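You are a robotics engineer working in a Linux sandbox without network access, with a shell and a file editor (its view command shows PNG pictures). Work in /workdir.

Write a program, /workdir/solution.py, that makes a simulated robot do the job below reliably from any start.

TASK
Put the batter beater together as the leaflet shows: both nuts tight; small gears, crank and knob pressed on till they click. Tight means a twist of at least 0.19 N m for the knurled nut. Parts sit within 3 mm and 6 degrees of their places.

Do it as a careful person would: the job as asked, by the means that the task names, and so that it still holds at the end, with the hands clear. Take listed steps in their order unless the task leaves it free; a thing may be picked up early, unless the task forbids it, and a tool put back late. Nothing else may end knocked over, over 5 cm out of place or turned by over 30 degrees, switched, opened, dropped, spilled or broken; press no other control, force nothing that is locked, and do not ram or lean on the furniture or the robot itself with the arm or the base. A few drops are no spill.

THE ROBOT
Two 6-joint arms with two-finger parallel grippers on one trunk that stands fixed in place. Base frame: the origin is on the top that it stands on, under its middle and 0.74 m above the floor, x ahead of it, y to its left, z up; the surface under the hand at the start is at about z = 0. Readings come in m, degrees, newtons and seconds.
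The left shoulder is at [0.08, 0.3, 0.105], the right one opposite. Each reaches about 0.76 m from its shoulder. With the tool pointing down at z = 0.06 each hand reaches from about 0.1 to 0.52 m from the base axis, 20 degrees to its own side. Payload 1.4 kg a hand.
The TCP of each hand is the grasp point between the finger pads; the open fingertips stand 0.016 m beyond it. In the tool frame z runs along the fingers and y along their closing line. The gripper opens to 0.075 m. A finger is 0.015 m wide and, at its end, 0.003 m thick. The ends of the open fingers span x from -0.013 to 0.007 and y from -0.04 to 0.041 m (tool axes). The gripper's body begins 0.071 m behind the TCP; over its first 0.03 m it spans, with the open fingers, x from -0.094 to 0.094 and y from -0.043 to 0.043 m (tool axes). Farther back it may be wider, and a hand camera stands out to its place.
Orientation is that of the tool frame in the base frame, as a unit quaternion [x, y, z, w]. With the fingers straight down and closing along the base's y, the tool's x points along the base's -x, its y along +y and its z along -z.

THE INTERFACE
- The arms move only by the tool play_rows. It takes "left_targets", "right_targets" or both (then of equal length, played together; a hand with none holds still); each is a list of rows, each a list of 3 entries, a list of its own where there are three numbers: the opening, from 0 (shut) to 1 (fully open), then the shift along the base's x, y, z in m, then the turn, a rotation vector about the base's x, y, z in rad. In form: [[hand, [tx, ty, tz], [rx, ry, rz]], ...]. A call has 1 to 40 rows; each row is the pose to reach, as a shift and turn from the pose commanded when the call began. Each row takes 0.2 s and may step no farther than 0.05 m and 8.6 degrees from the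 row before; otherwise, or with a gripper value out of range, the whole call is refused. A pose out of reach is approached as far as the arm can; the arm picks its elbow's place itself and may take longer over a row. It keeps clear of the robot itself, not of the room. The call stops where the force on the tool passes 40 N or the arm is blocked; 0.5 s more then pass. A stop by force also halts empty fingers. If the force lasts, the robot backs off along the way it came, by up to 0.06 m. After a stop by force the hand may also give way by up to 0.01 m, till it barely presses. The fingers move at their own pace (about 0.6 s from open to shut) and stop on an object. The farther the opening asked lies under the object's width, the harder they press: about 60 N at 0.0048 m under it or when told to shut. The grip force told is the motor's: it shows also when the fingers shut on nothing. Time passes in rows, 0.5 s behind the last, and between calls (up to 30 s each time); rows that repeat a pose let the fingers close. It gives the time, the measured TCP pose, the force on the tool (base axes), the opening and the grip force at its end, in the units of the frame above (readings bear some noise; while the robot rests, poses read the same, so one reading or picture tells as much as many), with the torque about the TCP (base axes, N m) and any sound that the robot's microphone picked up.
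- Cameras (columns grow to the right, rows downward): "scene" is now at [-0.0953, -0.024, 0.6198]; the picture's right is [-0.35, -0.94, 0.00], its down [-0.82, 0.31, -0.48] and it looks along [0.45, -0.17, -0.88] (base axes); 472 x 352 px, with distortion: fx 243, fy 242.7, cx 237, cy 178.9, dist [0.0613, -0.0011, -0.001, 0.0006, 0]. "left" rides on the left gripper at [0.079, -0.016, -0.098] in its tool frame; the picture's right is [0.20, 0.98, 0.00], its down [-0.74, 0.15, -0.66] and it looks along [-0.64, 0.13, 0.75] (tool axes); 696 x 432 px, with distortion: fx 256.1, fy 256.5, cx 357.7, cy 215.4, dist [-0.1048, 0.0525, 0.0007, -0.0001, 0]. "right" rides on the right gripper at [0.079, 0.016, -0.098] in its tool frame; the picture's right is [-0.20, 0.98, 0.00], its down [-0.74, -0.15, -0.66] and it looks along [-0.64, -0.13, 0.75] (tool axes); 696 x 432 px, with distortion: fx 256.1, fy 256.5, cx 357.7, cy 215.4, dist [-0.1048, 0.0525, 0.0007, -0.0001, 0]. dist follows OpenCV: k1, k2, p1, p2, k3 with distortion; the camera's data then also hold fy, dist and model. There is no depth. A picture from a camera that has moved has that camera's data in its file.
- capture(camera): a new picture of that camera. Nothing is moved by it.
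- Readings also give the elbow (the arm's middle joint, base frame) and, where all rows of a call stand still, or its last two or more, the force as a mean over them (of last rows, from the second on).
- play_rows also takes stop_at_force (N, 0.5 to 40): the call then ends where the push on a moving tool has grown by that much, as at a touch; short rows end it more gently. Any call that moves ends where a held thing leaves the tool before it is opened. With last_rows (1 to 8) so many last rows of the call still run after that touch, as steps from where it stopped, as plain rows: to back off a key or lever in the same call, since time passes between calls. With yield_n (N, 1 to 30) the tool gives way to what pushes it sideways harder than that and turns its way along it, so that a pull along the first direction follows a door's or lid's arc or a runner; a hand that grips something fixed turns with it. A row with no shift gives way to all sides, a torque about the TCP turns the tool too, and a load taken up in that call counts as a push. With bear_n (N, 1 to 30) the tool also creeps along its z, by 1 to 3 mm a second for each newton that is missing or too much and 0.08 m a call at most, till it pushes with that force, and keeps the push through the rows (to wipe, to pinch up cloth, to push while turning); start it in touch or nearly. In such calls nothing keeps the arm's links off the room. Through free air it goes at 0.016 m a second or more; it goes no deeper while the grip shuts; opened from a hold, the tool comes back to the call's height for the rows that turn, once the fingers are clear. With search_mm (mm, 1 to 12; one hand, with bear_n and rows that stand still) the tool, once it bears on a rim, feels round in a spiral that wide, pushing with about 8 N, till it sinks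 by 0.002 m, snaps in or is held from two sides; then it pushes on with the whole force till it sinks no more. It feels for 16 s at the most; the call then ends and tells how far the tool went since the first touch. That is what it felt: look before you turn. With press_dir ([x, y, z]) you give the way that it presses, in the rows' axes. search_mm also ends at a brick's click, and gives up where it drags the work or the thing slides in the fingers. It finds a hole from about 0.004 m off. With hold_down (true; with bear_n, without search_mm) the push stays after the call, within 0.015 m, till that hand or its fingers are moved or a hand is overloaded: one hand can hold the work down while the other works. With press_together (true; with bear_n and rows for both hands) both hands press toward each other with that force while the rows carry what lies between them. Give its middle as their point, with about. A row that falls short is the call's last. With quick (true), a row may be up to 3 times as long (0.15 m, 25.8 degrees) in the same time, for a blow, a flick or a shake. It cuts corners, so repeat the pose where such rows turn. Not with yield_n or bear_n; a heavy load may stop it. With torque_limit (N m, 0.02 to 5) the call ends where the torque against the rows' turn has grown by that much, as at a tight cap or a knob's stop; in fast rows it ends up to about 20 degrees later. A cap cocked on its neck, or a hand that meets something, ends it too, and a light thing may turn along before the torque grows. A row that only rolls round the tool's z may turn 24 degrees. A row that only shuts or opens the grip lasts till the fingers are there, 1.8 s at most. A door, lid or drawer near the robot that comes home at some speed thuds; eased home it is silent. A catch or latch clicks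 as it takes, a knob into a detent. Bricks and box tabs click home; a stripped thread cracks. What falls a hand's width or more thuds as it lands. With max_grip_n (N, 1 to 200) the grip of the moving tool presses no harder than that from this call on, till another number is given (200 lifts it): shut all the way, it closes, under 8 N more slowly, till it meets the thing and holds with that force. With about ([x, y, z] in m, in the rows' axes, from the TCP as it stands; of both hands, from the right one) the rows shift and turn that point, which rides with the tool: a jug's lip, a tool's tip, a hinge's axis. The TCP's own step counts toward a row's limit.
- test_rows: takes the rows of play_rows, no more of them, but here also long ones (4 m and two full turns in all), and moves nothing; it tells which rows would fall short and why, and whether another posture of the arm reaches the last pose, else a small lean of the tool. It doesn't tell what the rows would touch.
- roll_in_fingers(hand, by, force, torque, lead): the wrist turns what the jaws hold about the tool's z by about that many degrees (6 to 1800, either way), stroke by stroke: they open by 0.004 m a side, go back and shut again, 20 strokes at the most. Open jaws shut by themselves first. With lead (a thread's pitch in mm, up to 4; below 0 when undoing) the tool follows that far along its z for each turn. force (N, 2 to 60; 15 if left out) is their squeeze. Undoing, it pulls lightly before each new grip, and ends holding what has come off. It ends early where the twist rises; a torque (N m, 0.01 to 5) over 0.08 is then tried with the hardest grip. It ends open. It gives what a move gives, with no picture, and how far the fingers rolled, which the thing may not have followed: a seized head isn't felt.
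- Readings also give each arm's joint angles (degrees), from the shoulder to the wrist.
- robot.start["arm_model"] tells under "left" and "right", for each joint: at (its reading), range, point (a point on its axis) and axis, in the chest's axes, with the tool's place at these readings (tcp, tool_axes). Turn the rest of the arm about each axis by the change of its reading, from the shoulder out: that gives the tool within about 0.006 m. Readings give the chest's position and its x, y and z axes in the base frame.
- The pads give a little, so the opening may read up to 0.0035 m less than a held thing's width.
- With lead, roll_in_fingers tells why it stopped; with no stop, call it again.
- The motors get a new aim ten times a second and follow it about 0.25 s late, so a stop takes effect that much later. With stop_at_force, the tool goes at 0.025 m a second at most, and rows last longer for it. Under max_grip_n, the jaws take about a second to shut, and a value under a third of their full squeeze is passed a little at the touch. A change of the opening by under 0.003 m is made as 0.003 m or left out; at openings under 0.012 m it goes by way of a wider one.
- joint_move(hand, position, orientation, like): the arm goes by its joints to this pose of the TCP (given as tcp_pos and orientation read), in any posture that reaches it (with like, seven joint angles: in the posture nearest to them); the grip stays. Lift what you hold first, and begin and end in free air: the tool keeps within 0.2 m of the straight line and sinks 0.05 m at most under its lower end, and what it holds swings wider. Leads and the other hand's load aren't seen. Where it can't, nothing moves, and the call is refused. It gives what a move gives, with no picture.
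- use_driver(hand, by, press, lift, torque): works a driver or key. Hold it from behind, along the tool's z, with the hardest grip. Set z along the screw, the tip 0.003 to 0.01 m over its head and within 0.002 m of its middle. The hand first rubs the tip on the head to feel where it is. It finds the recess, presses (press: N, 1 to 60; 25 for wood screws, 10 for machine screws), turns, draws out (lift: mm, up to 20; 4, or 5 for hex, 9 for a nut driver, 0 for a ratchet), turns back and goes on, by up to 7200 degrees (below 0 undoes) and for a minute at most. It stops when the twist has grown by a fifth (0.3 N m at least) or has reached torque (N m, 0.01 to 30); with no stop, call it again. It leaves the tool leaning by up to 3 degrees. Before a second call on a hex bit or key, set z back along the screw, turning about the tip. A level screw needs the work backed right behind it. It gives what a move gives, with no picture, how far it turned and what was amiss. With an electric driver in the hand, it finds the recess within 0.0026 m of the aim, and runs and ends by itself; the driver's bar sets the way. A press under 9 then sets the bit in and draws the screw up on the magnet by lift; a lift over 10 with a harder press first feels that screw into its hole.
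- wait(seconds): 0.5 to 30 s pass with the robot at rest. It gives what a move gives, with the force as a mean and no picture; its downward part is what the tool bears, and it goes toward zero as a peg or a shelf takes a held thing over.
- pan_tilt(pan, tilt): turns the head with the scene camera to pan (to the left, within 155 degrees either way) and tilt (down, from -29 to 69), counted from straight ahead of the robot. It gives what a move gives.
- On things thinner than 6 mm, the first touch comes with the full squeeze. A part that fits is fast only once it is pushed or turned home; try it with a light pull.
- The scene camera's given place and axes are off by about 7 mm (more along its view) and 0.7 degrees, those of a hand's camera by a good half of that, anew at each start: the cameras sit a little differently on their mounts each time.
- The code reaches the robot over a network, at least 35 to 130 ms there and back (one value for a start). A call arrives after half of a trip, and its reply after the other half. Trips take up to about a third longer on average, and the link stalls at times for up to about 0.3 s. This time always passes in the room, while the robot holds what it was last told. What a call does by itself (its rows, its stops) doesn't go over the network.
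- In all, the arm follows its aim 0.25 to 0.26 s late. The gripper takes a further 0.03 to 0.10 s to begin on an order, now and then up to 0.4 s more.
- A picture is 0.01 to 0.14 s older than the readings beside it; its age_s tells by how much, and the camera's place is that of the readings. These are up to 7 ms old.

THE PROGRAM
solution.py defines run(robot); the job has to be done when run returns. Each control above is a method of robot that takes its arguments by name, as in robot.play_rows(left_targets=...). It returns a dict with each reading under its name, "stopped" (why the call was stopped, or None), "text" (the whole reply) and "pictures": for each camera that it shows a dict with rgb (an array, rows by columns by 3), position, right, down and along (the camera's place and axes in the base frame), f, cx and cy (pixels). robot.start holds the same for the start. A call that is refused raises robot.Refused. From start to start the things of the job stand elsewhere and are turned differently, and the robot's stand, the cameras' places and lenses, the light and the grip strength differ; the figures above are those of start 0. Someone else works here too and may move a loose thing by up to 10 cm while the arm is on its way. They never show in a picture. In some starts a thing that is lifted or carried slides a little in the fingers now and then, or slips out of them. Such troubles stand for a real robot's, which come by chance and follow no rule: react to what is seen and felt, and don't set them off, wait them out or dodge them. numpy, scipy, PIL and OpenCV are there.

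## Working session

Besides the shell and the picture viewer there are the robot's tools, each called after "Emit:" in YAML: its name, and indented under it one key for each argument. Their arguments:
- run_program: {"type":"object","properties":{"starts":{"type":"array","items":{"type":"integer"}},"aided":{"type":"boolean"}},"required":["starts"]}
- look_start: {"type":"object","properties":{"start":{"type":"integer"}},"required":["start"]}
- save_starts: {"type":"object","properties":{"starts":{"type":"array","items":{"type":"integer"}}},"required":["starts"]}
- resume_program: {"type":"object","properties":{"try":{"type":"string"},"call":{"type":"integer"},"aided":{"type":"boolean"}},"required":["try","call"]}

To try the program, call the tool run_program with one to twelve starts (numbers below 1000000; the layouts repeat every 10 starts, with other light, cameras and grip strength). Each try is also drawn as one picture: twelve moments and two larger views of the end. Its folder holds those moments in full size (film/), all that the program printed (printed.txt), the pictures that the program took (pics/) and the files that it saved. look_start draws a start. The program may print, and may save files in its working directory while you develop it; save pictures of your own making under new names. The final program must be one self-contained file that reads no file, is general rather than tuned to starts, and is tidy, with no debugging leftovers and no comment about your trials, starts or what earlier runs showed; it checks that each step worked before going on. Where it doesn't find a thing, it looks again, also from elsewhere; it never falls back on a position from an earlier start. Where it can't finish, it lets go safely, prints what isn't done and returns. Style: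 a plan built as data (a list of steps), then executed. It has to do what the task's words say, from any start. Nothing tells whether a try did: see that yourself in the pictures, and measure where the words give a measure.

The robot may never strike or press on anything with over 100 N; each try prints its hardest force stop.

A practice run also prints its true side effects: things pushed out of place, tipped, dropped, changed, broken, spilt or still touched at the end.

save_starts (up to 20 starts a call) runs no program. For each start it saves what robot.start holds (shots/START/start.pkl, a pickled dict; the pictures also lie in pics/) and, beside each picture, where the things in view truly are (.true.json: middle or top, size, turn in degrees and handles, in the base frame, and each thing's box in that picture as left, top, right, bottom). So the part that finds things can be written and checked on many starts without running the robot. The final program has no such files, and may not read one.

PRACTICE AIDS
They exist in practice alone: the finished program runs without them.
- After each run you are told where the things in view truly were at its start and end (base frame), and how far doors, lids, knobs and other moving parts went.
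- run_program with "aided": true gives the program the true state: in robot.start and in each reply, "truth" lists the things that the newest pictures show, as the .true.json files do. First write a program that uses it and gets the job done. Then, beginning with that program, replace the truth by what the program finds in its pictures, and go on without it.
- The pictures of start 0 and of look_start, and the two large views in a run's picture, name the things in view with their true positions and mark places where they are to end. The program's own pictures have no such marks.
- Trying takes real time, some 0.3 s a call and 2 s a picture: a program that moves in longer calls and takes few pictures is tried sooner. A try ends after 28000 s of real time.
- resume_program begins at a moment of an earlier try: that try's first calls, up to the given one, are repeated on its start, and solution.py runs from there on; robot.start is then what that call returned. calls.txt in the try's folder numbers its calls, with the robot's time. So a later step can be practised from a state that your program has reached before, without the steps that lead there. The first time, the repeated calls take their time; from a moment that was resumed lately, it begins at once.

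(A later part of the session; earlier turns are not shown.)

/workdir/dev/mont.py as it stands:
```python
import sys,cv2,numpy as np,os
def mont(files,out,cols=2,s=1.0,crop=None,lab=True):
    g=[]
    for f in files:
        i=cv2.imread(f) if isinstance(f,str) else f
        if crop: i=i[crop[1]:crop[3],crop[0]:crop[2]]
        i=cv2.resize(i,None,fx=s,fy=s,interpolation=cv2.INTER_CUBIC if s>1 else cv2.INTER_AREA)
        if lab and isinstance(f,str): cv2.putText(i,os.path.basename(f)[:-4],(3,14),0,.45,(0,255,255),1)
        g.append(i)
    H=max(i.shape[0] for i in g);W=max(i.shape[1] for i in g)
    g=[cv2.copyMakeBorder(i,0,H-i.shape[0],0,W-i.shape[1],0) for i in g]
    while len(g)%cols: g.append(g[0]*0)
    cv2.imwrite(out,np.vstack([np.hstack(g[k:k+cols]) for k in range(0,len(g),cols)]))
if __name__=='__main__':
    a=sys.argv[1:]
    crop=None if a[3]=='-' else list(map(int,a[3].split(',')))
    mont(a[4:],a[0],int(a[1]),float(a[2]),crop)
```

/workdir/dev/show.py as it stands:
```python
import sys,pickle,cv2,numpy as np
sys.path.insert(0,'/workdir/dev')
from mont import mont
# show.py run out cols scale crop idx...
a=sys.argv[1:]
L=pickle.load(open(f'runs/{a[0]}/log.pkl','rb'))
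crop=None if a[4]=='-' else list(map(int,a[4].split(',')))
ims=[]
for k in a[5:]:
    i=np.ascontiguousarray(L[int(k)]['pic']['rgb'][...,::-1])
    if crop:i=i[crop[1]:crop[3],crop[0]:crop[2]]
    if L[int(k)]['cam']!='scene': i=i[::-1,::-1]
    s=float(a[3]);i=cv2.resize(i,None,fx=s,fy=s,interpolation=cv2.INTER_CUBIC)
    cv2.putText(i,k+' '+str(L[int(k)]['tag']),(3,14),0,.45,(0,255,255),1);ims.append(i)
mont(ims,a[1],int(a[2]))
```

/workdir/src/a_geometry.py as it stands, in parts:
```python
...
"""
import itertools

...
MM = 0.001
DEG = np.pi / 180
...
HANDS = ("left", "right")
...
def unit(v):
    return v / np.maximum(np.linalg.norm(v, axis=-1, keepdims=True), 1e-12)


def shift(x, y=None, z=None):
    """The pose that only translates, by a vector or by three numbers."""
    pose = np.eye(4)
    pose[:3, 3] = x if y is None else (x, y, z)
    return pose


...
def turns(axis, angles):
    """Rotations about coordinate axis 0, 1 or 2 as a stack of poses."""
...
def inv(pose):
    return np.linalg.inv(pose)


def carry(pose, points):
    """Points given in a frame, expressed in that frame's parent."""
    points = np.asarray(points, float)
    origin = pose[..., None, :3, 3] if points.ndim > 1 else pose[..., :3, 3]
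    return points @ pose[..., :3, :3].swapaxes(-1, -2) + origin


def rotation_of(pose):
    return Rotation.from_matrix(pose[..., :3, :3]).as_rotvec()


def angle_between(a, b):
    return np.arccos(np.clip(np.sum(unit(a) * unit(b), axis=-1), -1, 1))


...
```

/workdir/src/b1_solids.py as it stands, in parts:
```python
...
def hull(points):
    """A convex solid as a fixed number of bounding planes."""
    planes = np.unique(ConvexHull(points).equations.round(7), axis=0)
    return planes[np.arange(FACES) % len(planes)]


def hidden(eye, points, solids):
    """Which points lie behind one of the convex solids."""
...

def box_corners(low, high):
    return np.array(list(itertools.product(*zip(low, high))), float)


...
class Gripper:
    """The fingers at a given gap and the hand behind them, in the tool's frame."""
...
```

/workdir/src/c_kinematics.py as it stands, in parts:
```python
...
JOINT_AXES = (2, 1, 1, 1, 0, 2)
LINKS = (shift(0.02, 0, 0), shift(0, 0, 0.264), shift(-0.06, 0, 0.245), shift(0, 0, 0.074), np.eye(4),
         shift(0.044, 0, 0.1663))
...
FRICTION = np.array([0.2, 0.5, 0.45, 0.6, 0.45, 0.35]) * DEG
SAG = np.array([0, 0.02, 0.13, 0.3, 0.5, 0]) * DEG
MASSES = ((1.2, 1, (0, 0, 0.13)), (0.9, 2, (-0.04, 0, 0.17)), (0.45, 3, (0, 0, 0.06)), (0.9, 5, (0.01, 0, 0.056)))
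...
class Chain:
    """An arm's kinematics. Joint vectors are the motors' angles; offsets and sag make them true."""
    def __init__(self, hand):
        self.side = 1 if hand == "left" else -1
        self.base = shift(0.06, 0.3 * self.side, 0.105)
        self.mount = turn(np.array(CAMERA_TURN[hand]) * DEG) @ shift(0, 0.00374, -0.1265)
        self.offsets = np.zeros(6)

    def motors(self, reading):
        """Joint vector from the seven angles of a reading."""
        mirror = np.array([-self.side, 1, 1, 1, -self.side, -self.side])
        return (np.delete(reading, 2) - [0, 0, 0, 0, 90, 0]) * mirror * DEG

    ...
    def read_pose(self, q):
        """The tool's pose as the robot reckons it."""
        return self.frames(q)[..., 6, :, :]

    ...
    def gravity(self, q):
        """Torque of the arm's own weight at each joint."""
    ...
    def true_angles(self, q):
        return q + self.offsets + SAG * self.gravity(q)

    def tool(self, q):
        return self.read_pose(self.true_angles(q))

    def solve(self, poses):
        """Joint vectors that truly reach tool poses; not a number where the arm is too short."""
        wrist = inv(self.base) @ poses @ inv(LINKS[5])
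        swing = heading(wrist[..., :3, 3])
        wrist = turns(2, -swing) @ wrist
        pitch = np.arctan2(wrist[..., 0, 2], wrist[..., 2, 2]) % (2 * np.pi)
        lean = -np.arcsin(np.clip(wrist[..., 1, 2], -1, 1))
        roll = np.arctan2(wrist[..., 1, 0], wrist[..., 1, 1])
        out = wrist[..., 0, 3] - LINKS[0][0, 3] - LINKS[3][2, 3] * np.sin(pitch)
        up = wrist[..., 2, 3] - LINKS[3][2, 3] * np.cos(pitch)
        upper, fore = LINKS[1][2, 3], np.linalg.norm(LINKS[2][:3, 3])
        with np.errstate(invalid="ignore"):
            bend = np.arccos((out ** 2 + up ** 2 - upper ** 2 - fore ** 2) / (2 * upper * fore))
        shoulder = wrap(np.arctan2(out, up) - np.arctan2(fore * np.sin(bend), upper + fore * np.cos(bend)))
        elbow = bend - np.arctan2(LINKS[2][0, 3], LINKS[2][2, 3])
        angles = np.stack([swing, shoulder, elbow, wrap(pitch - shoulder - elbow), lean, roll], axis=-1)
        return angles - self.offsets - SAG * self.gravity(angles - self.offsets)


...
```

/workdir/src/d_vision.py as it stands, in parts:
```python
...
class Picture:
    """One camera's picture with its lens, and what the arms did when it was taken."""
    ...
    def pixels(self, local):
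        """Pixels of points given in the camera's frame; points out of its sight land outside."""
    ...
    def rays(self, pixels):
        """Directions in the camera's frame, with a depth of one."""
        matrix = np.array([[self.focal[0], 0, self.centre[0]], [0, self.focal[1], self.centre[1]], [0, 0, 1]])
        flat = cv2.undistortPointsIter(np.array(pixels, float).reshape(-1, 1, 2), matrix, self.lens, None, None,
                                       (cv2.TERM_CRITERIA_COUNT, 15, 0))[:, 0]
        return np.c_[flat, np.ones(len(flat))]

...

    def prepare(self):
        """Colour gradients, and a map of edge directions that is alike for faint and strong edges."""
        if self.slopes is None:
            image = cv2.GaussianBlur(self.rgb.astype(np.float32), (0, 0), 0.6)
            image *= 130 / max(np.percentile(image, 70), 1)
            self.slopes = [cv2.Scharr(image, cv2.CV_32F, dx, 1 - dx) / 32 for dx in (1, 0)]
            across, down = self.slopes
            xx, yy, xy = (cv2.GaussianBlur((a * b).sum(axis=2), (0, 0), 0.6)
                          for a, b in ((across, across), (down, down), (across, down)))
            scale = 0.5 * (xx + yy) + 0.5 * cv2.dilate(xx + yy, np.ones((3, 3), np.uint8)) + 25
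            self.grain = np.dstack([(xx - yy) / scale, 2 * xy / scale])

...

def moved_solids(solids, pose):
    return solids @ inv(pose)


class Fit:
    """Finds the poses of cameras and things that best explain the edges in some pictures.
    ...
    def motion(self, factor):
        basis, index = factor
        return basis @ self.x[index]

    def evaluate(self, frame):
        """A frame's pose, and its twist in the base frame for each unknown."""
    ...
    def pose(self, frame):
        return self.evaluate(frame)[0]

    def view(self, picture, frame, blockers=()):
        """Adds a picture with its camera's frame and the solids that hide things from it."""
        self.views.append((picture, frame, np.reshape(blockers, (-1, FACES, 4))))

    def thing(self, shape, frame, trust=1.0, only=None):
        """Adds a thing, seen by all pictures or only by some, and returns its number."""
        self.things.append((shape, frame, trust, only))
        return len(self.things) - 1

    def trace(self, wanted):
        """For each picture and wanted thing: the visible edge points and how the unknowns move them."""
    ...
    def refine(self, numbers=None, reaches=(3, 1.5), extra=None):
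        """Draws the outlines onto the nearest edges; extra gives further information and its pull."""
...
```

View /workdir/start0/pics/000_scene.png

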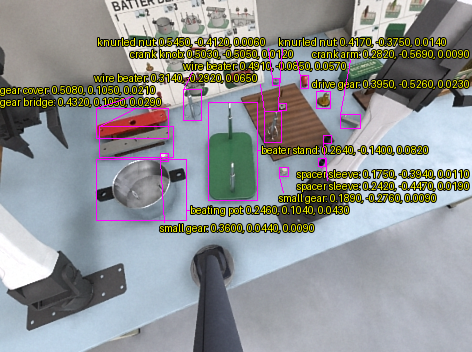

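```bash
cd /workdir && OMP_NUM_THREADS=1 python3 dev/show.py 003_start0 v/a.png 3 0.9 none 0 2 4 5 7 9 11 12 13 2>&1 | tail -5; cat dev/ex2.py dev/ex3.py
```

```text
Traceback (most recent call last):
  File "/workdir/dev/show.py", line 7, in <module>
    crop=None if a[4]=='-' else list(map(int,a[4].split(',')))
                                ~~~~^^^^^^^^^^^^^^^^^^^^^^^^^^
ValueError: invalid literal for int() with base 10: 'none'
def run(robot):
    b=Bot(robot)
    T=robot.start['truth']
    def close(h,tag,t,dist,el,daz=0,off=25):
        p,R=b.view(h,t,dist,b.az(h,t)+daz,el,off)
        q,e=b.K[h].ik(p,R)
        print(tag,p.round(3),q.round(),round(e,4))
        if e>1e-3 or p[2]<.03:return
        up=np.array([p[0],p[1],.2]);Ru=tool(b.az(h,p),40)
        b.jm(h,up,Ru);b.mv(h,p,R);r=b.cap(h,tag);b.mv(h,up,Ru)
    b.mv('right',b.cmd['right'][0]+[0,0,.08],tool(-30,30))
    for n,c in [('drive',(.395,-.526,.023)),('crank',(.282,-.569,.009)),('knob',(.503,-.505,.012)),('nut',(.545,-.412,.006)),('sleeve',(.242,-.447,.019))]:
        close('right',n,c,.08,40)
        close('right',n,c,.13,70)
    close('right','beater',(.491,-.085,.06),.12,25,off=10)
    close('right','beatertop',(.491,-.085,.10),.06,30)
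    close('right','beatertop',(.491,-.085,.11),.12,75)
    close('right','post',(.35,-.168,.15),.06,30)
    close('right','post',(.35,-.168,.11),.13,30,off=10)
    b.jm('right',[.2,-.55,.2],tool(-50,30))
    b.mv('left',b.cmd['left'][0]+[0,0,.08],tool(0,30))
    close('left','bridge',(.432,.105,.03),.16,65)
    close('left','bridge',(.432,.105,.03),.10,50)
    close('left','cover',(.508,.105,.03),.10,55)
    close('left','gear',(.36,.044,.01),.13,75)
    close('left','pot',(.246,.104,.04),.2,75)
    close('left','pot',(.246,.104,.04),.2,50)
    print(b.log[-1]['truth'])
    b.save()
def run(robot):
    b=Bot(robot);rng=np.random.default_rng(1)
    for h,sg in(('right',-1),('left',1)):
        b.mv(h,b.cmd[h][0]+[0,0,.09],Ry(-30)@b.cmd[h][1])
        b.jm(h,[.22,sg*.52,.27],tool(sg*50,45))
    for pan,tilt in((0,55),(-25,55),(25,55),(0,35)):
        b.last=robot.pan_tilt(pan=pan,tilt=tilt);b.cap('scene')
    for h,sg in(('right',-1),('left',1)):
        K=b.K[h];home=b.q(h);n=0
        while n<45:
            q=rng.uniform([-25,-40,20,0,25,-115],[85,50,130,86,155,115])
            p,R=K.fk(q)[:2];c=p+R@CAM[h];d=R@[-.64,.13*sg,.75]
            if d[2]>-.35 or p[2]>.33:continue
            hit=c-d*c[2]/d[2]
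            if not(.25<hit[0]<.75 and -.55<hit[1]<.2):continue
            q0=b.q(h);ok=True
            for t in np.linspace(0,1,12)[1:]:
                z,pts=b.low(h,q0+(q-q0)*t)
                if z<.185 or pts[:,0].max()>.55 or (pts[:,1]*sg).min()<-.2 or pts[:,0].min()<.05:ok=False;break
            if not ok:continue
            b.mq(h,q);b.cap(h,'cal');n+=1
            if n%9==0:
                for dq in (np.array([1,1,1,-1,1,1])*4,-np.array([1,1,1,-1,1,1])*1.5):
                    b.mq(h,q-dq);b.mq(h,q);b.cap(h,'rep')
        b.jm(h,[.22,sg*.52,.3],tool(sg*50,45))
    b.jm('right',[.3,-.1,.25],tool(0,45))
    b.jm('left',[.27,.12,.3],tool(-80,50));b.cap('left','hand')
    b.jm('right',[.3,-.08,.25],tool(0,45)@Rz(90));b.cap('left','hand')
    b.jm('right',[.3,-.1,.25],tool(0,45)@Rz(-90));b.cap('left','hand')
    b.save()
```

```bash
cd /workdir && OMP_NUM_THREADS=1 python3 dev/show.py 003_start0 v/a.png 3 0.9 - 0 2 4 5 7 9 11 12 13 2>&1 | tail -5; ls runs/002_start0/pics runs/002_start0
```

```text
runs/002_start0:
calls.txt
film
film.png
pics
printed.txt
solution.py

runs/002_start0/pics:
000_left.json
000_left.png
000_right.json
000_right.png
000_scene.json
000_scene.png
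003_right.json
003_right.png
005_right.json
005_right.png
007_right.json
007_right.png
009_right.json
009_right.png
012_right.json
012_right.png
014_right.json
014_right.png
016_right.json
016_right.png
018_right.json
018_right.png
020_right.json
020_right.png
022_right.json
022_right.png
024_right.json
024_right.png
```

View /workdir/v/a.png

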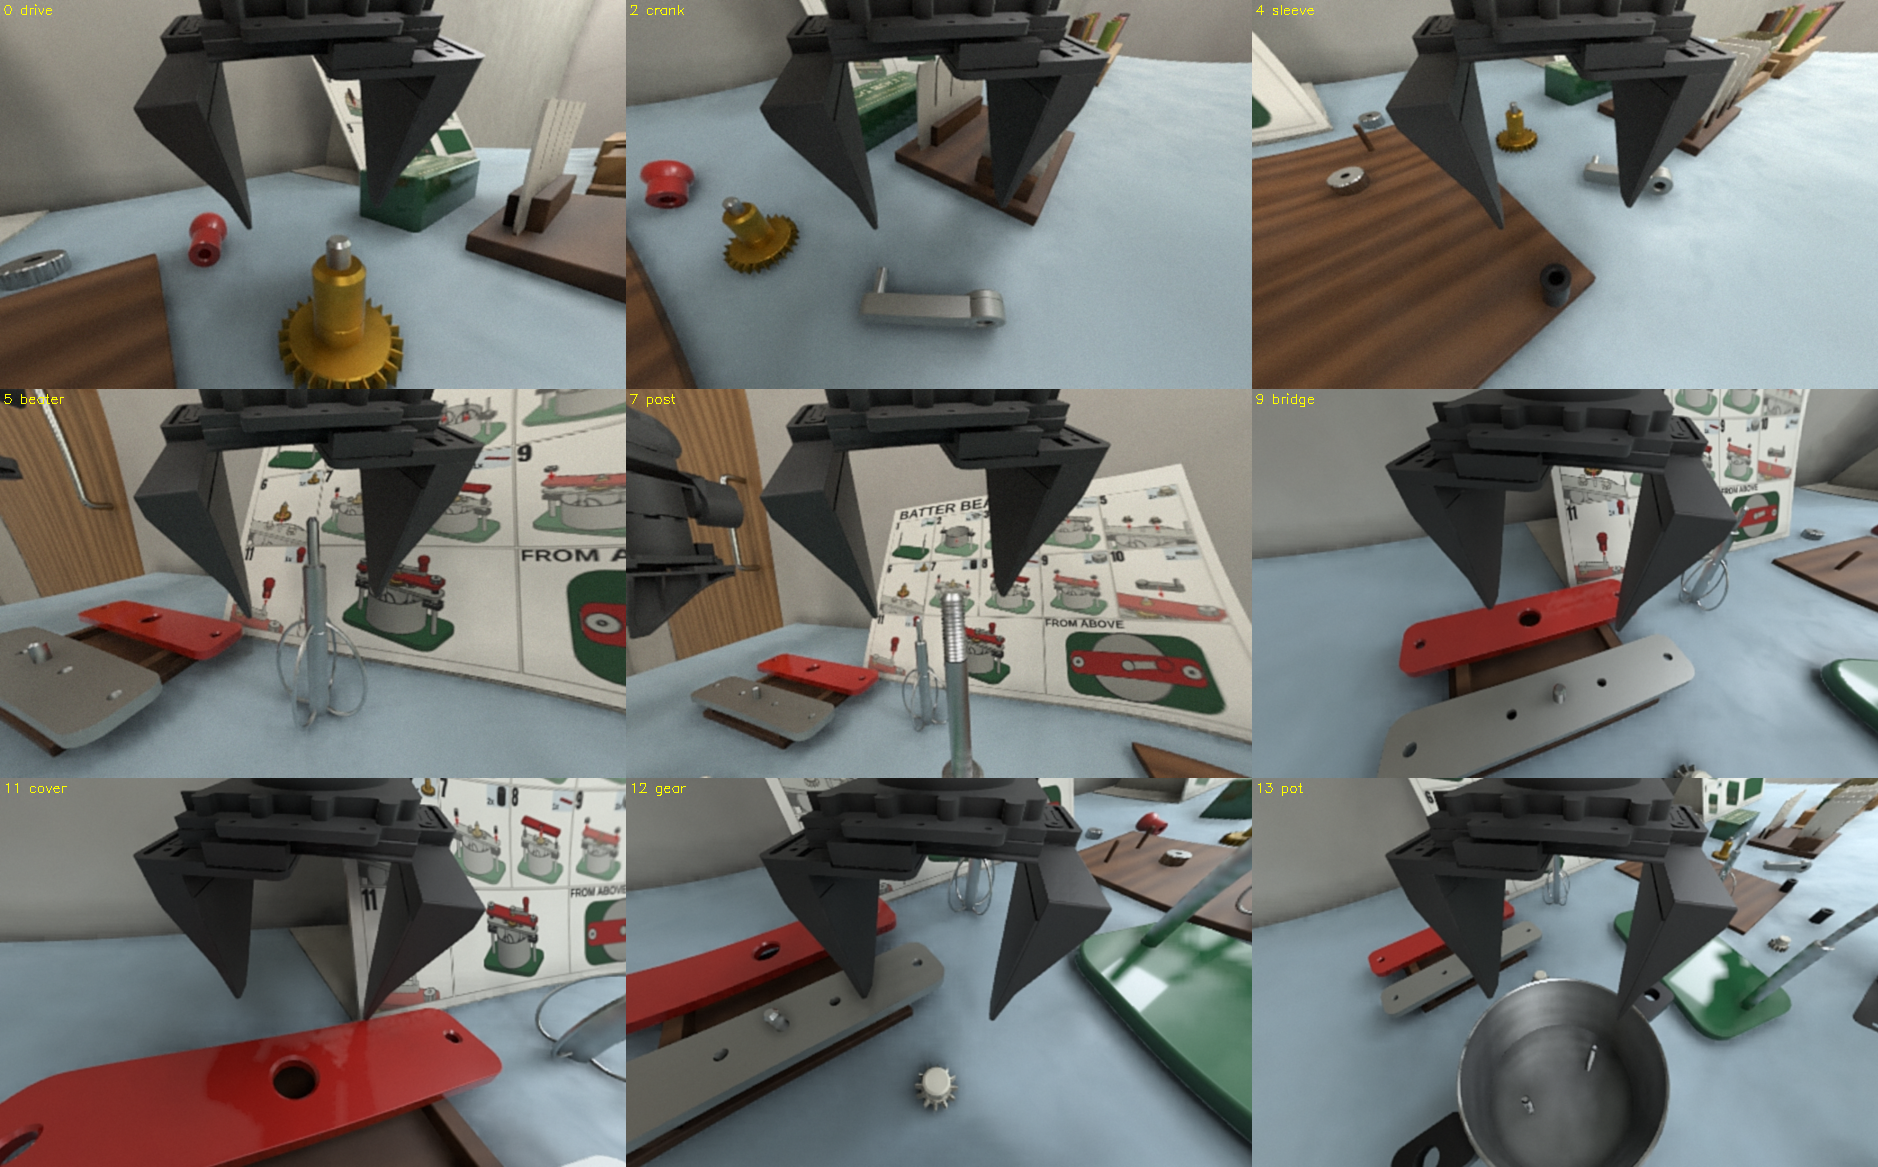

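```bash
cd /workdir && cat > dev/lib.py <<'EOF'
import os,sys,glob,pickle,time,json
os.environ.setdefault('OMP_NUM_THREADS','1')
sys.path.insert(0,'/workdir/dev')
for _f in sorted(glob.glob('/workdir/src/*.py')):
    exec(compile(open(_f).read(),_f,'exec'))
from mont import mont
np.set_printoptions(precision=3,suppress=True,linewidth=170)
def load(run): return pickle.load(open(f'/workdir/runs/{run}/log.pkl','rb'))
def overlay(fit,picture,s=3,box=None,numbers=None,margin=25,flip=True,gam=.8,dots=True):
    views=fit.views;fit.views=[v for v in views if v[0] is picture]
    tr=list(fit.trace(range(len(fit.things)) if numbers is None else numbers));fit.views=views
    if not tr and box is None: return None
    if box is None:
        px=np.vstack([t['pixels'] for t in tr]);box=np.r_[px.min(0)-margin,px.max(0)+margin]
    x0,y0,x1,y1=box
    if s>20: s=s/max(x1-x0,y1-y0)
    i=cv2.warpAffine(np.ascontiguousarray(picture.rgb[...,::-1]),np.array([[s,0,-x0*s],[0,s,-y0*s]],float),(int((x1-x0)*s),int((y1-y0)*s)),flags=cv2.INTER_CUBIC)
    i=(255*(i/255.)**gam).astype(np.uint8)
    for t in tr if dots else []:
        for p,r in zip(t['pixels'],t['rows']):
            cv2.circle(i,tuple(int(v) for v in (p-[x0,y0])*s*16),14,(0,255,0) if r[6]>.5 else (255,0,255),-1,cv2.LINE_AA,4)
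    return np.ascontiguousarray(i[::-1,::-1]) if flip and picture.camera!='scene' else i
EOF
cat > /tmp/t.py <<'EOF'
exec(open('/workdir/dev/lib.py').read())
L=load('004_start0')
l=L[10];print({k:v for k,v in l['pic'].items() if k!='rgb'});print(l['state'])
print({k:v for k,v in L[0]['pic'].items() if k!='rgb'})
print(L[0]['truth'][:3])
for k,s in SHAPES.items(): print(k,len(s.solids),len(s.cloud),s.radius)
EOF
python3 /tmp/t.py
```

```text
{'position': array([0.409, 0.006, 0.375]), 'right': array([0.749, 0.281, 0.601]), 'down': array([ 0.058, -0.93 ,  0.363]), 'along': array([ 0.661, -0.237, -0.712]), 'f': 256.1, 'cx': 357.7, 'cy': 215.4, 'fy': 256.5, 'dist': array([-0.105,  0.052,  0.001, -0.   ,  0.   ]), 'model': 'radial', 'age_s': 0.084}
{'stopped': None, 'time_s': 43.9, 'left_tcp_pos': [0.2199, 0.5207, 0.2694], 'left_orientation': [-0.394, 0.838, 0.162, 0.343], 'left_contact_force': [1.7, -0.4, 0.3], 'left_moment': [0.02, 0.05, 0.02], 'left_finger_gap': 0.0749, 'left_grip_force': 0.0, 'left_joint angles': [-55.7, -23.2, 0.0, 97.5, 61.3, 86.3, -3.9], 'left_elbow': [0.013, 0.2311, 0.3482], 'right_tcp_pos': [0.4915, -0.0196, 0.2839], 'right_orientation': [0.419, 0.844, 0.314, 0.116], 'right_contact_force': [-2.6, 0.0, -2.4], 'right_moment': [-0.02, -0.02, -0.07], 'right_finger_gap': 0.0749, 'right_grip_force': 0.1, 'right_joint angles': [24.5, 34.4, 0.0, 34.0, 73.9, 78.3, 81.4], 'right_elbow': [0.214, -0.2299, 0.3232], "right joints allow a turn about the tool's z of": [30.0, -10.0], 'chest position': [0.0001, 0.0001, 0.1051], 'chest axes': [[1.0, 0.0, 0.0], [0.0, 1.0, 0.0], [0.0, 0.0, 1.0]], 'head pan, tilt': [0.0, 35.0]}
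{'position': array([-0.083,  0.   ,  0.628]), 'right': array([ 0., -1.,  0.]), 'down': array([-0.82 ,  0.   , -0.572]), 'along': array([ 0.572,  0.   , -0.82 ]), 'f': 243.0, 'cx': 237.0, 'cy': 178.9, 'fy': 242.7, 'dist': array([ 0.061, -0.001, -0.001,  0.001,  0.   ]), 'model': 'radial', 'age_s': 0.084}
[{'name': 'beater stand', 'centre': [0.264, -0.14, 0.082], 'size': [0.23, 0.135, 0.164], 'yaw': -18.0, 'tilt': 0, 'foot_top_z': [0.0, 0.164]}, {'name': 'beating pot', 'centre': [0.246, 0.104, 0.043], 'size': [0.215, 0.134, 0.085], 'yaw': -92.0, 'tilt': 0, 'foot_top_z': [0.0, 0.085]}, {'name': 'gear bridge', 'centre': [0.432, 0.105, 0.029], 'size': [0.212, 0.044, 0.023], 'yaw': -90.0, 'tilt': 0, 'foot_top_z': [0.017, 0.04]}]
stand 5 4066 0.1490119726499934
pot 36 2828 0.11367466451515876
beater 4 1828 0.057264736094738096
bridge 2 946 0.10708991549160919
small gear 2 508 0.01515132007450176
drive gear 4 1428 0.03181980515339464
sleeve 1 218 0.012903487900563941
cover 1 972 0.10688723125883712
nut 1 314 0.01341640786499874
crank 3 811 0.04141063147928933
knob 6 466 0.020892582415776177
board 1 5100 0.17457480270958262
```

```bash
cd /workdir && cat > /tmp/t.py <<'EOF'
exec(open('/workdir/dev/lib.py').read())
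np.set_printoptions(precision=7)
for run in ('004_start0','004_start3'):
  L=load(run)
  l=L[10];print(l['pic']['position'],l['pic']['right'])
  for h in HANDS:
    c=Chain(h);D=[];E=[]
    for l in L:
        if l['cam']!=h: continue
        p=Picture(h,l['pic'],None,None);q=c.motors(l['state'][h+'_joint angles'])
        T=c.read_pose(q);tool=p.pose@inv(c.mount)
        D.append(np.r_[(tool[:3,3]-T[:3,3])*1e3,rotation_of(inv(T)@tool)/DEG,(tool[:3,3]-l['state'][h+'_tcp_pos'])*1e3])
    D=np.array(D);print(h,D.mean(0).round(2),D.std(0).round(2))
EOF
python3 /tmp/t.py
```

```text
[0.409  0.0063 0.3754] [0.7485 0.2813 0.6006]
left [ 0.79 -0.39  0.15 -0.01  0.02  0.01  0.78 -0.44  0.16] [0.23 0.27 0.27 0.06 0.06 0.07 0.18 0.24 0.19]
right [ 0.5  -0.26 -0.02 -0.02 -0.01  0.01  0.52 -0.27 -0.09] [0.29 0.28 0.31 0.06 0.05 0.06 0.22 0.25 0.19]
[0.4069 0.0073 0.3714] [0.7625 0.2794 0.5835]
left [ 0.17  1.28  0.25 -0.02  0.02  0.05  0.1   1.27  0.27] [0.35 0.32 0.33 0.07 0.06 0.07 0.3  0.28 0.29]
right [ 0.14  0.81 -0.02 -0.05 -0.01  0.    0.15  0.79 -0.07] [0.29 0.38 0.44 0.09 0.07 0.08 0.26 0.35 0.35]
```

```bash
cd /workdir && cat > src/e_calibration.py <<'EOF'


# ---------------------------------------------------------------- calibration

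class Landmarks:
    """Features matched between pairs of pictures, which tie the cameras' poses together."""

    def __init__(self, pictures, masks):
        sift = cv2.SIFT_create(900, contrastThreshold=0.02, enable_precise_upscale=True)
        self.rays, marks, self.pairs = [], [], []
        for picture, mask in zip(pictures, masks):
            points, found = sift.detectAndCompute(cv2.cvtColor(picture.rgb, cv2.COLOR_RGB2GRAY), np.uint8(~mask))
            found = np.ones((1, 128), np.float32) if found is None else found
            self.rays.append(unit(picture.rays([point.pt for point in points] or [(0, 0)])))
            marks.append(np.sqrt(found / np.maximum(found.sum(axis=1, keepdims=True), 1)))
        for first, second in itertools.combinations(range(len(pictures)), 2):
            alike = marks[first] @ marks[second].T
            here, there = np.arange(len(alike)), alike.argmax(axis=1)
            best, mutual = alike[here, there], alike.argmax(axis=0)[there] == here
            alike[here, there] = 0
            good = mutual & (1 - best < 0.6 * (1 - alike.max(axis=1)))
            if good.sum() >= 10:
                self.pairs.append((first, second, here[good], there[good]))
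        self.blur = 1.0
        self.agreeing = np.zeros(len(pictures))

    def crossing(self, pair, cameras):
        """For a pair's matches: both rays, the line between the cameras, and how far the rays miss, in pixels."""
        first, second, here, there = pair
        a, b = self.rays[first][here] @ cameras[first][:3, :3].T, self.rays[second][there] @ cameras[second][:3, :3].T
        between = cameras[second][:3, 3] - cameras[first][:3, 3]
        scale = 256 / np.sqrt(np.sum(np.cross(between, a) ** 2 + np.cross(between, b) ** 2, axis=1) + 1e-5)
        return a, b, between, scale, np.cross(a, b) @ between * scale

    def __call__(self, fit):
        """Information and pull for a fit whose first views are these pictures."""
        cameras, twists = zip(*(fit.evaluate(frame) for _, frame, _ in fit.views[:len(self.rays)]))
        twists = np.vstack([np.vstack([twist[:3] + np.cross(twist[3:].T, camera[:3, 3]).T, twist[3:]])
                            for camera, twist in zip(cameras, twists)])
        information, pull = np.zeros((len(twists), len(twists))), np.zeros(len(twists))
        self.agreeing[:] = 0
        for pair in self.pairs:
            a, b, between, scale, miss = self.crossing(pair, cameras)
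            normal = np.cross(a, b)
            normal -= np.outer(normal @ unit(between), unit(between))
            slope = np.c_[-normal, np.cross(a, np.cross(b, between)), normal, np.cross(b, np.cross(between, a))]
            slope *= scale[:, None]
            weight = 0.3 / (self.blur ** 2 * (1 + (miss / self.blur) ** 2) ** 2) / np.sqrt(1 + len(miss) / 40)
            index = (6 * np.array(pair[:2])[:, None] + np.arange(6)).ravel()
            information[np.ix_(index, index)] += (slope.T * weight) @ slope
            pull[index] -= slope.T @ (weight * miss)
            self.agreeing[list(pair[:2])] += np.sum(np.abs(miss) < 1)
        return twists.T @ information @ twists, twists.T @ pull

    def points(self, cameras):
        """Places in the room on which several pairs of pictures agree."""
        votes = {}
        for pair in self.pairs:
            a, b, between, _, miss = self.crossing(pair, cameras)
            normal = np.cross(a, b)
            depth = np.sum(np.cross(between, b) * normal, axis=1) / (np.sum(normal ** 2, axis=1) + 1e-9)
            good = (np.abs(miss) < 1) & (depth > 0.1) & (angle_between(a, b) > 12 * DEG)
            places = cameras[pair[0]][:3, 3] + depth[:, None] * a
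            for here, there, place in zip(pair[2][good], pair[3][good], places[good]):
                votes.setdefault((pair[0], here), []).append(place)
                votes.setdefault((pair[1], there), []).append(place)
        found = [np.median(places, axis=0) for places in votes.values()
                 if len(places) > 1 and np.std(places, axis=0).max() < 3 * MM]
        return np.reshape(found, (-1, 3))


def arm_frame(chain, q, errors):
    """The tool's frame for a fit, with some loose factors at each joint."""
    frame = [chain.base]
    for axis, link, angle, loose in zip(JOINT_AXES, LINKS, chain.true_angles(q), errors):
        frame += [turns(axis, angle), *loose, link]
    return frame


def calibrate(chains, pictures):
    """Sets the arms' joint offsets and camera mounts, and the pictures' poses; returns landmarks in the room."""
    fit = Fit()
    offsets = {hand: [fit.loose(2.5 * DEG, joint) for joint in range(6)] for hand in HANDS}
    sags = {hand: [fit.loose(0.02 * DEG + 0.4 * SAG[joint], joint) for joint in range(6)] for hand in HANDS}
    mounts = {hand: fit.loose([3.5 * MM] * 3 + [0.5 * DEG] * 3) for hand in HANDS}
    for picture in pictures:
        if picture.camera not in HANDS:
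            fit.view(picture, [picture.pose, fit.loose([8 * MM] * 3 + [1 * DEG] * 3)])
            continue
        hand, q = picture.camera, picture.joints[picture.camera]
        errors = [(offset, (sag[0] * torque, sag[1]), fit.loose(PLAY[joint], joint))
                  for joint, (offset, sag, torque) in enumerate(zip(offsets[hand], sags[hand], chains[hand].gravity(q)))]
        tool = arm_frame(chains[hand], q, errors)
        fit.view(picture, tool + [chains[hand].mount, mounts[hand]])
        fit.thing(gripper(picture.gaps[hand]), tool, 0.3, [picture])
    landmarks = Landmarks(pictures, [picture.covered(robot_solids(chains, picture), 14) for picture in pictures])
    for landmarks.blur in np.geomspace(40, 0.7, 14):
        fit.refine([], (1,), landmarks)
    for hand in HANDS:
        fingers = [number for number, thing in enumerate(fit.things) if thing[3][0].camera == hand]
        for reach in (9, 5, 3):
            fit.refine(fingers, (reach,), landmarks)
    fit.refine(None, (3, 2, 1.5), landmarks)
    for hand, chain in chains.items():
        chain.offsets = chain.offsets + [fit.motion(offset).sum() for offset in offsets[hand]]
        chain.sag = chain.sag + [fit.motion(sag).sum() for sag in sags[hand]]
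        chain.mount = fit.pose([chain.mount, mounts[hand]])
    for picture, frame, _ in fit.views:
        picture.pose = fit.pose(frame)
    calibrate.fit, calibrate.landmarks = fit, landmarks
    return landmarks.points([picture.pose for picture in pictures])
EOF
python3 - <<'EOF'
import re
p='/workdir/src/c_kinematics.py';s=open(p).read()
s=s.replace("SAG = np.array","PLAY = np.array([0.09, 0.06, 0.06, 0.07, 0.08, 0.08]) * DEG\nSAG = np.array")
s=s.replace("self.offsets = np.zeros(6)\n","self.offsets, self.sag = np.zeros(6), SAG\n").replace("self.offsets + SAG *","self.offsets + self.sag *").replace("self.offsets - SAG *","self.offsets - self.sag *")
s+='''

LIMBS = ((0, (-0.04, -0.04, -0.105), (0.055, 0.04, 0.04)), (1, (-0.035, -0.04, -0.03), (0.035, 0.04, 0.3)),
         (2, (-0.095, -0.036, -0.03), (0.0, 0.036, 0.06)), (2, (-0.092, -0.036, 0.06), (-0.028, 0.036, 0.275)),
         (3, (-0.035, -0.036, -0.03), (0.06, 0.036, 0.11)))
LIMB_SOLIDS = np.array([hull(box_corners(low, high)) for _, low, high in LIMBS])


def arm_solids(chain, q, gap):
    """Solids that cover an arm with its hand."""
    frames = chain.frames(chain.true_angles(q))
    limbs = [moved_solids(solid, frames[limb[0]]) for solid, limb in zip(LIMB_SOLIDS, LIMBS)]
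    camera = moved_solids(CAMERA_SOLID, frames[6] @ chain.mount)
    return np.concatenate([limbs, [camera], moved_solids(gripper(gap).solids, frames[6])])


def robot_solids(chains, picture):
    """Solids that cover both arms as they stood for a picture."""
    return np.concatenate([arm_solids(chains[hand], picture.joints[hand], picture.gaps[hand]) for hand in HANDS])
'''
s=s.replace("LIMB_SOLIDS = np","CAMERA_SOLID = hull(box_corners((-0.016, -0.016, -0.03), (0.016, 0.016, -0.002)))\nLIMB_SOLIDS = np")
open(p,'w').write(s)
p='/workdir/src/b1_solids.py';s=open(p).read()
s=s.rstrip()+'''


@functools.lru_cache(maxsize=None)
def gripper_at(tenths):
    return Gripper(tenths * 0.1 * MM)


def gripper(gap):
    return gripper_at(round(gap / (0.1 * MM)))
'''
s=s.replace('''def box_corners''','''def moved_solids(solids, pose):
    return solids @ inv(pose)


def box_corners''')
open(p,'w').write(s)
p='/workdir/src/a_geometry.py';s=open(p).read()
s=s.replace("import itertools","import functools\nimport itertools");open(p,'w').write(s)
p='/workdir/src/d_vision.py';s=open(p).read()
s=s.replace('''def moved_solids(solids, pose):
    return solids @ inv(pose)


''','')
s=s.replace('''    def prepare(self):''','''    def covered(self, solids, margin):
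        """Which pixels show one of the solids, or lie within a margin of those."""
        grid = np.mgrid[2:self.size[1]:4, 2:self.size[0]:4][::-1].reshape(2, -1).T
        mask = hidden(self.pose[:3, 3], carry(self.pose, self.rays(grid)), solids).reshape(len(range(2, self.size[1], 4)), -1)
        mask = cv2.resize(np.uint8(mask), tuple(self.size), interpolation=cv2.INTER_NEAREST)
        return cv2.dilate(mask, cv2.getStructuringElement(cv2.MORPH_ELLIPSE, (2 * margin + 1,) * 2)) > 0

    def prepare(self):''')
open(p,'w').write(s)
EOF
cat >> dev/lib.py <<'EOF'
def old_pictures(run):
    """Pictures of an early log with joints from the picture's pose."""
    L=load(run);ch={h:Chain(h) for h in HANDS};off={}
    for h in HANDS:
        d=[(Picture(h,l['pic'],None,None).pose@inv(ch[h].mount))[:3,3]-l['state'][h+'_tcp_pos'] for l in L if l['cam']==h]
        off[h]=np.mean(d,0) if d else np.zeros(3)
    P=[]
    for l in L:
        p=Picture(l['cam'],l['pic'],{h:ch[h].motors(l['state'][h+'_joint angles']) for h in HANDS},{h:l['state'][h+'_finger_gap'] for h in HANDS})
        if l['cam'] in HANDS:
            h=l['cam'];c=Chain(h);c.sag=np.zeros(6)
            p.joints[h]=c.solve(shift(-off[h])@p.pose@inv(c.mount))
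        p.tag=l['tag'];p.truth=l['truth'];P.append(p)
    return P
EOF
cat > /tmp/t.py <<'EOF'
exec(open('/workdir/dev/lib.py').read())
for run in ('004_start0','004_start3'):
  P=old_pictures(run)
  R,C,_,cnt,_=pickle.load(open(f'v/ba_{run}.pkl','rb'))
  cal=[p for p in P if p.tag in('cal','rep')]
  for sub in (slice(0,None,5),slice(2,None,5),slice(1,None,2)):
    P=old_pictures(run)
    ch={h:Chain(h) for h in HANDS}
    use=P[:3]+[p for p in P if p.tag=='cal'][sub]
    t=time.time();pts=calibrate(ch,use);print(run,len(use),'time',time.time()-t,len(pts),calibrate.landmarks.agreeing[:8])
    for h in HANDS:
        print(h,ch[h].offsets/DEG,ch[h].sag/DEG,(inv(Chain(h).mount)@ch[h].mount)[:3,3]*1e3,rotation_of(inv(Chain(h).mount)@ch[h].mount)/DEG)
    D=[]
    for p,r,c,n in zip(cal,R,C,cnt):
        if n<60:continue
        T=ch[p.camera].tool(p.joints[p.camera])@ch[p.camera].mount;D.append(np.r_[T[:3,3],c])
    D=np.array(D);a=D[:,:3]-D[:,:3].mean(0);b=D[:,3:]-D[:,3:].mean(0);r=Rotation.align_vectors(a,b)[0];b=r.apply(b);s=(a*b).sum()/(b*b).sum()
    print('rms',((a-s*b)*1e3).std(0),'scale',s)
    low=pts[(abs(pts[:,2])<.02)&(pts[:,0]<.6)];print(np.histogram(low[:,2]*1e3,np.arange(-4,13))[0])
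  pickle.dump((ch,use),open(f'v/cal_{run}.pkl','wb'))
EOF
python3 /tmp/t.py
```

```text
004_start0 21 time 4.275784015655518 279 [618. 558. 517.   0.   0.   0.   0. 276.]
left [-0.098  1.335 -0.718  1.051  0.103 -2.411] [0.    0.027 0.126 0.307 0.494 0.   ] [-2.944  5.561 -1.79 ] [-0.43   0.239  0.012]
right [ 1.419 -0.289  0.955  0.211  2.386 -2.239] [0.    0.02  0.134 0.301 0.492 0.   ] [ 7.092 -1.792 -1.495] [-0.442 -0.136  0.276]
rms [3.381 2.171 1.494] scale 0.9884214563614053
[0 0 0 0 0 0 0 2 0 2 0 0 0 0 0 3]
004_start0 21 time 4.260495901107788 311 [512. 463. 449.   0.   0.   0.   0.   0.]
left [-0.24   0.327  1.204 -0.712 -0.778 -1.375] [ 0.     0.017  0.136  0.29   0.519 -0.   ] [-3.872  5.727 -1.925] [-0.57   0.573  0.157]
right [ 0.903  0.433 -1.513  1.511  2.205 -2.488] [0.    0.02  0.123 0.304 0.503 0.   ] [ 4.325 -0.204  6.68 ] [0.473 0.051 0.792]
rms [2.731 3.984 2.475] scale 0.9902854747569709
[0 0 1 0 0 0 0 1 0 2 0 1 1 0 1 0]
004_start0 48 time 9.665205001831055 1359 [896. 871. 778. 579.   0.   0.   0.   0.]
left [-0.174  0.749 -0.05   0.554  0.051 -1.863] [0.    0.013 0.113 0.297 0.351 0.   ] [-3.993  5.908 -1.857] [-0.447  0.623  0.16 ]
right [ 0.83  -0.547  1.27  -0.326  2.097 -2.935] [ 0.     0.025  0.134  0.288  0.449 -0.   ] [ 7.286 -1.843 -1.459] [-0.466 -0.212  0.292]
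rms [2.441 2.105 1.487] scale 0.992679249500015
[1 3 2 1 1 2 2 3 0 3 1 0 0 3 5 4]
004_start3 21 time 3.7010204792022705 350 [617. 600. 590.   0.   0.   0.   0. 270.]
left [0. 0. 0. 0. 0. 0.] [0.   0.02 0.13 0.3  0.5  0.  ] [-3.654  2.571 -1.931] [-0.151  0.582 -0.469]
right [-0.656 -0.783  1.178  3.091 -0.341 -0.616] [ 0.     0.022  0.137  0.302  0.483 -0.   ] [0.315 3.467 3.902] [0.12  0.381 0.209]
rms [6.344 3.263 2.277] scale 1.0030119813561789
[0 0 0 0 0 0 1 0 0 1 0 0 2 0 2 1]
004_start3 21 time 3.6680498123168945 17 [477. 454. 443.   0.   0.   0.   0.   0.]
left [-0.285  0.028 -0.284 -0.439  0.651  0.098] [0.    0.02  0.129 0.299 0.498 0.   ] [-3.612  2.542 -1.867] [-0.145  0.569 -0.455]
right [-0.908  0.909  0.602  1.423  1.019 -1.126] [0.    0.021 0.133 0.304 0.501 0.   ] [0.366 3.476 3.903] [0.112 0.361 0.231]
rms [2.817 2.426 2.665] scale 1.003519596752233
[0 0 0 1 3 0 0 0 0 0 1 0 0 2 0 0]
004_start3 48 time 8.572070598602295 263 [583. 581. 568. 202.   0.   0.   0.   0.]
left [-0.78  -0.353 -0.348 -0.388  1.573  0.022] [0.    0.02  0.128 0.299 0.495 0.   ] [-4.163  2.586 -1.86 ] [-0.139  0.762 -0.566]
right [-0.562  0.132  0.276  3.016 -0.499 -0.52 ] [ 0.     0.022  0.121  0.28   0.44  -0.   ] [0.151 3.654 3.885] [0.222 0.445 0.201]
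rms [2.886 1.747 2.172] scale 0.9991284926750197
[0 0 0 0 0 0 0 0 1 0 0 1 1 1 4 1]
```

```bash
cd /workdir && python3 - <<'EOF'
p='/workdir/src/c_kinematics.py';s=open(p).read()
s=s[:s.index("def arm_solids")]+'''def robot_solids(chains, picture):
    """Solids that cover both arms as they stood for a picture, but not the camera that took it."""
    solids = []
    for hand, chain in chains.items():
        frames = chain.frames(chain.true_angles(picture.joints[hand]))
        solids += list(moved_solids(gripper(picture.gaps[hand]).solids, frames[6] if hand != picture.camera
                                    else picture.pose @ inv(chain.mount)))
        solids += [moved_solids(solid, frames[limb[0]]) for solid, limb in zip(LIMB_SOLIDS, LIMBS)]
        if hand != picture.camera:
            solids.append(moved_solids(CAMERA_SOLID, frames[6] @ chain.mount))
    return np.array(solids)
'''
open(p,'w').write(s)
EOF
python3 /tmp/t.py
cat > /tmp/t2.py <<'EOF'
exec(open('/workdir/dev/lib.py').read())
ch,use=pickle.load(open('v/cal_004_start0.pkl','rb'))
P=old_pictures('004_start0')
for p in P[-3:]: p.pose=ch['left'].tool(p.joints['left'])@ch['left'].mount
ims=[]
for p in use[:3]+P[-3:]:
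    m=p.covered(robot_solids(ch,p),0);i=p.rgb[...,::-1].copy()
    cv2.drawContours(i,cv2.findContours(np.uint8(m),cv2.RETR_LIST,1)[0],-1,(0,255,0),1)
    ims.append(cv2.resize(i,None,fx=1.35,fy=1.35) if p.camera=='scene' else i[::-1,::-1])
mont(ims,'v/a.png',3)
EOF
python3 /tmp/t2.py
```

```text
004_start0 21 time 5.282466411590576 2981 [1235. 1248. 1169.  105.  931. 1357.  795.  823.]
left [ 0.065  0.291 -0.503  1.385  0.385 -2.266] [0.    0.036 0.11  0.303 0.378 0.   ] [-3.358  6.316 -1.84 ] [-0.194  0.399  0.285]
right [ 0.914 -0.098 -0.028  1.067  2.1   -2.849] [0.    0.035 0.083 0.255 0.479 0.   ] [ 7.149 -1.409 -1.514] [-0.218 -0.173  0.234]
rms [2.087 2.681 1.346] scale 0.9950097636537926
[ 0  0  0  0  1  1  6  4  7  9 12  3  7  2  2 10]
004_start0 21 time 5.267516851425171 2719 [1143. 1145. 1032. 1560.  653. 1257.  527.  671.]
left [-0.351  1.123 -0.757  1.236  0.237 -2.375] [ 0.     0.006  0.1    0.24   0.473 -0.   ] [-3.112  6.17  -1.926] [-0.299  0.299  0.286]
right [ 0.614 -0.091  0.599  0.537  2.049 -2.937] [0.    0.036 0.077 0.191 0.481 0.   ] [ 7.178 -1.522 -1.494] [-0.289 -0.188  0.238]
rms [2.2   2.392 1.38 ] scale 0.9922091028583259
[ 1  1  5  5 11  5  2  3  6  9  8  3  7  6 14  9]
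004_start0 48 time 16.05798625946045 9907 [2426. 2504. 2214. 1993. 2530. 2433. 1152. 1432.]
left [ 0.021  0.094  0.395  1.04   0.285 -2.362] [ 0.     0.044  0.055  0.249  0.082 -0.   ] [-3.028  6.007 -1.842] [-0.35   0.268  0.298]
right [ 1.049 -0.261  0.521  0.684  2.069 -2.689] [0.    0.046 0.083 0.254 0.331 0.001] [ 6.713 -1.56  -1.579] [-0.284 -0.009  0.182]
rms [2.034 2.382 1.298] scale 0.994771973091153
[ 5  7  6 12 27 24 16 23 21 17 13 11 11 31 35 31]
004_start3 21 time 4.996017932891846 3319 [1431. 1636. 1397.  460. 1026. 1872.  245.  668.]
left [-1.165  0.392 -1.085 -0.221  1.523 -0.065] [0.    0.04  0.14  0.295 0.401 0.   ] [-3.297  2.901 -1.968] [ 0.04   0.46  -0.384]
right [-1.66   0.015  0.598  3.398 -0.354 -0.486] [0.    0.035 0.074 0.178 0.424 0.   ] [0.058 4.022 3.901] [0.445 0.462 0.129]
rms [1.863 1.841 1.288] scale 1.0011793871278736
[ 0  0  2  4  7  3  1  4  5  7  4 14 13  9 19 12]
004_start3 21 time 5.31511378288269 3346 [1445. 1716. 1362. 1568.  939. 1628.  215. 1035.]
left [-1.645  0.862 -1.173 -0.274  1.264 -0.174] [ 0.     0.019  0.095  0.268  0.475 -0.   ] [-3.1    2.709 -1.928] [-0.049  0.385 -0.378]
right [-1.932  0.328  0.269  3.443 -0.377 -0.673] [0.    0.044 0.073 0.162 0.483 0.   ] [0.585 3.957 3.922] [0.4   0.257 0.2  ]
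rms [1.961 1.9   0.935] scale 0.9992382289015939
[ 0  0  0  4  5  9  6 13 10 10  5 15  7  7 13  8]
004_start3 48 time 17.147364854812622 9571 [2794. 3257. 2757. 1209. 2656. 2505. 1611. 2195.]
left [-1.235  0.039 -0.317 -0.421  1.381  0.098] [ 0.     0.051  0.099  0.129  0.235 -0.001] [-3.45   2.773 -1.943] [-0.03   0.504 -0.46 ]
right [-1.621 -0.008  0.802  3.14  -0.347 -0.378] [0.    0.049 0.061 0.284 0.309 0.001] [-0.13   4.177  3.894] [0.547 0.532 0.098]
rms [1.613 1.853 1.211] scale 1.0016828446085424
[ 4 13 10 12 19 17 24 29 33 24 27 26 41 46 39 37]
```

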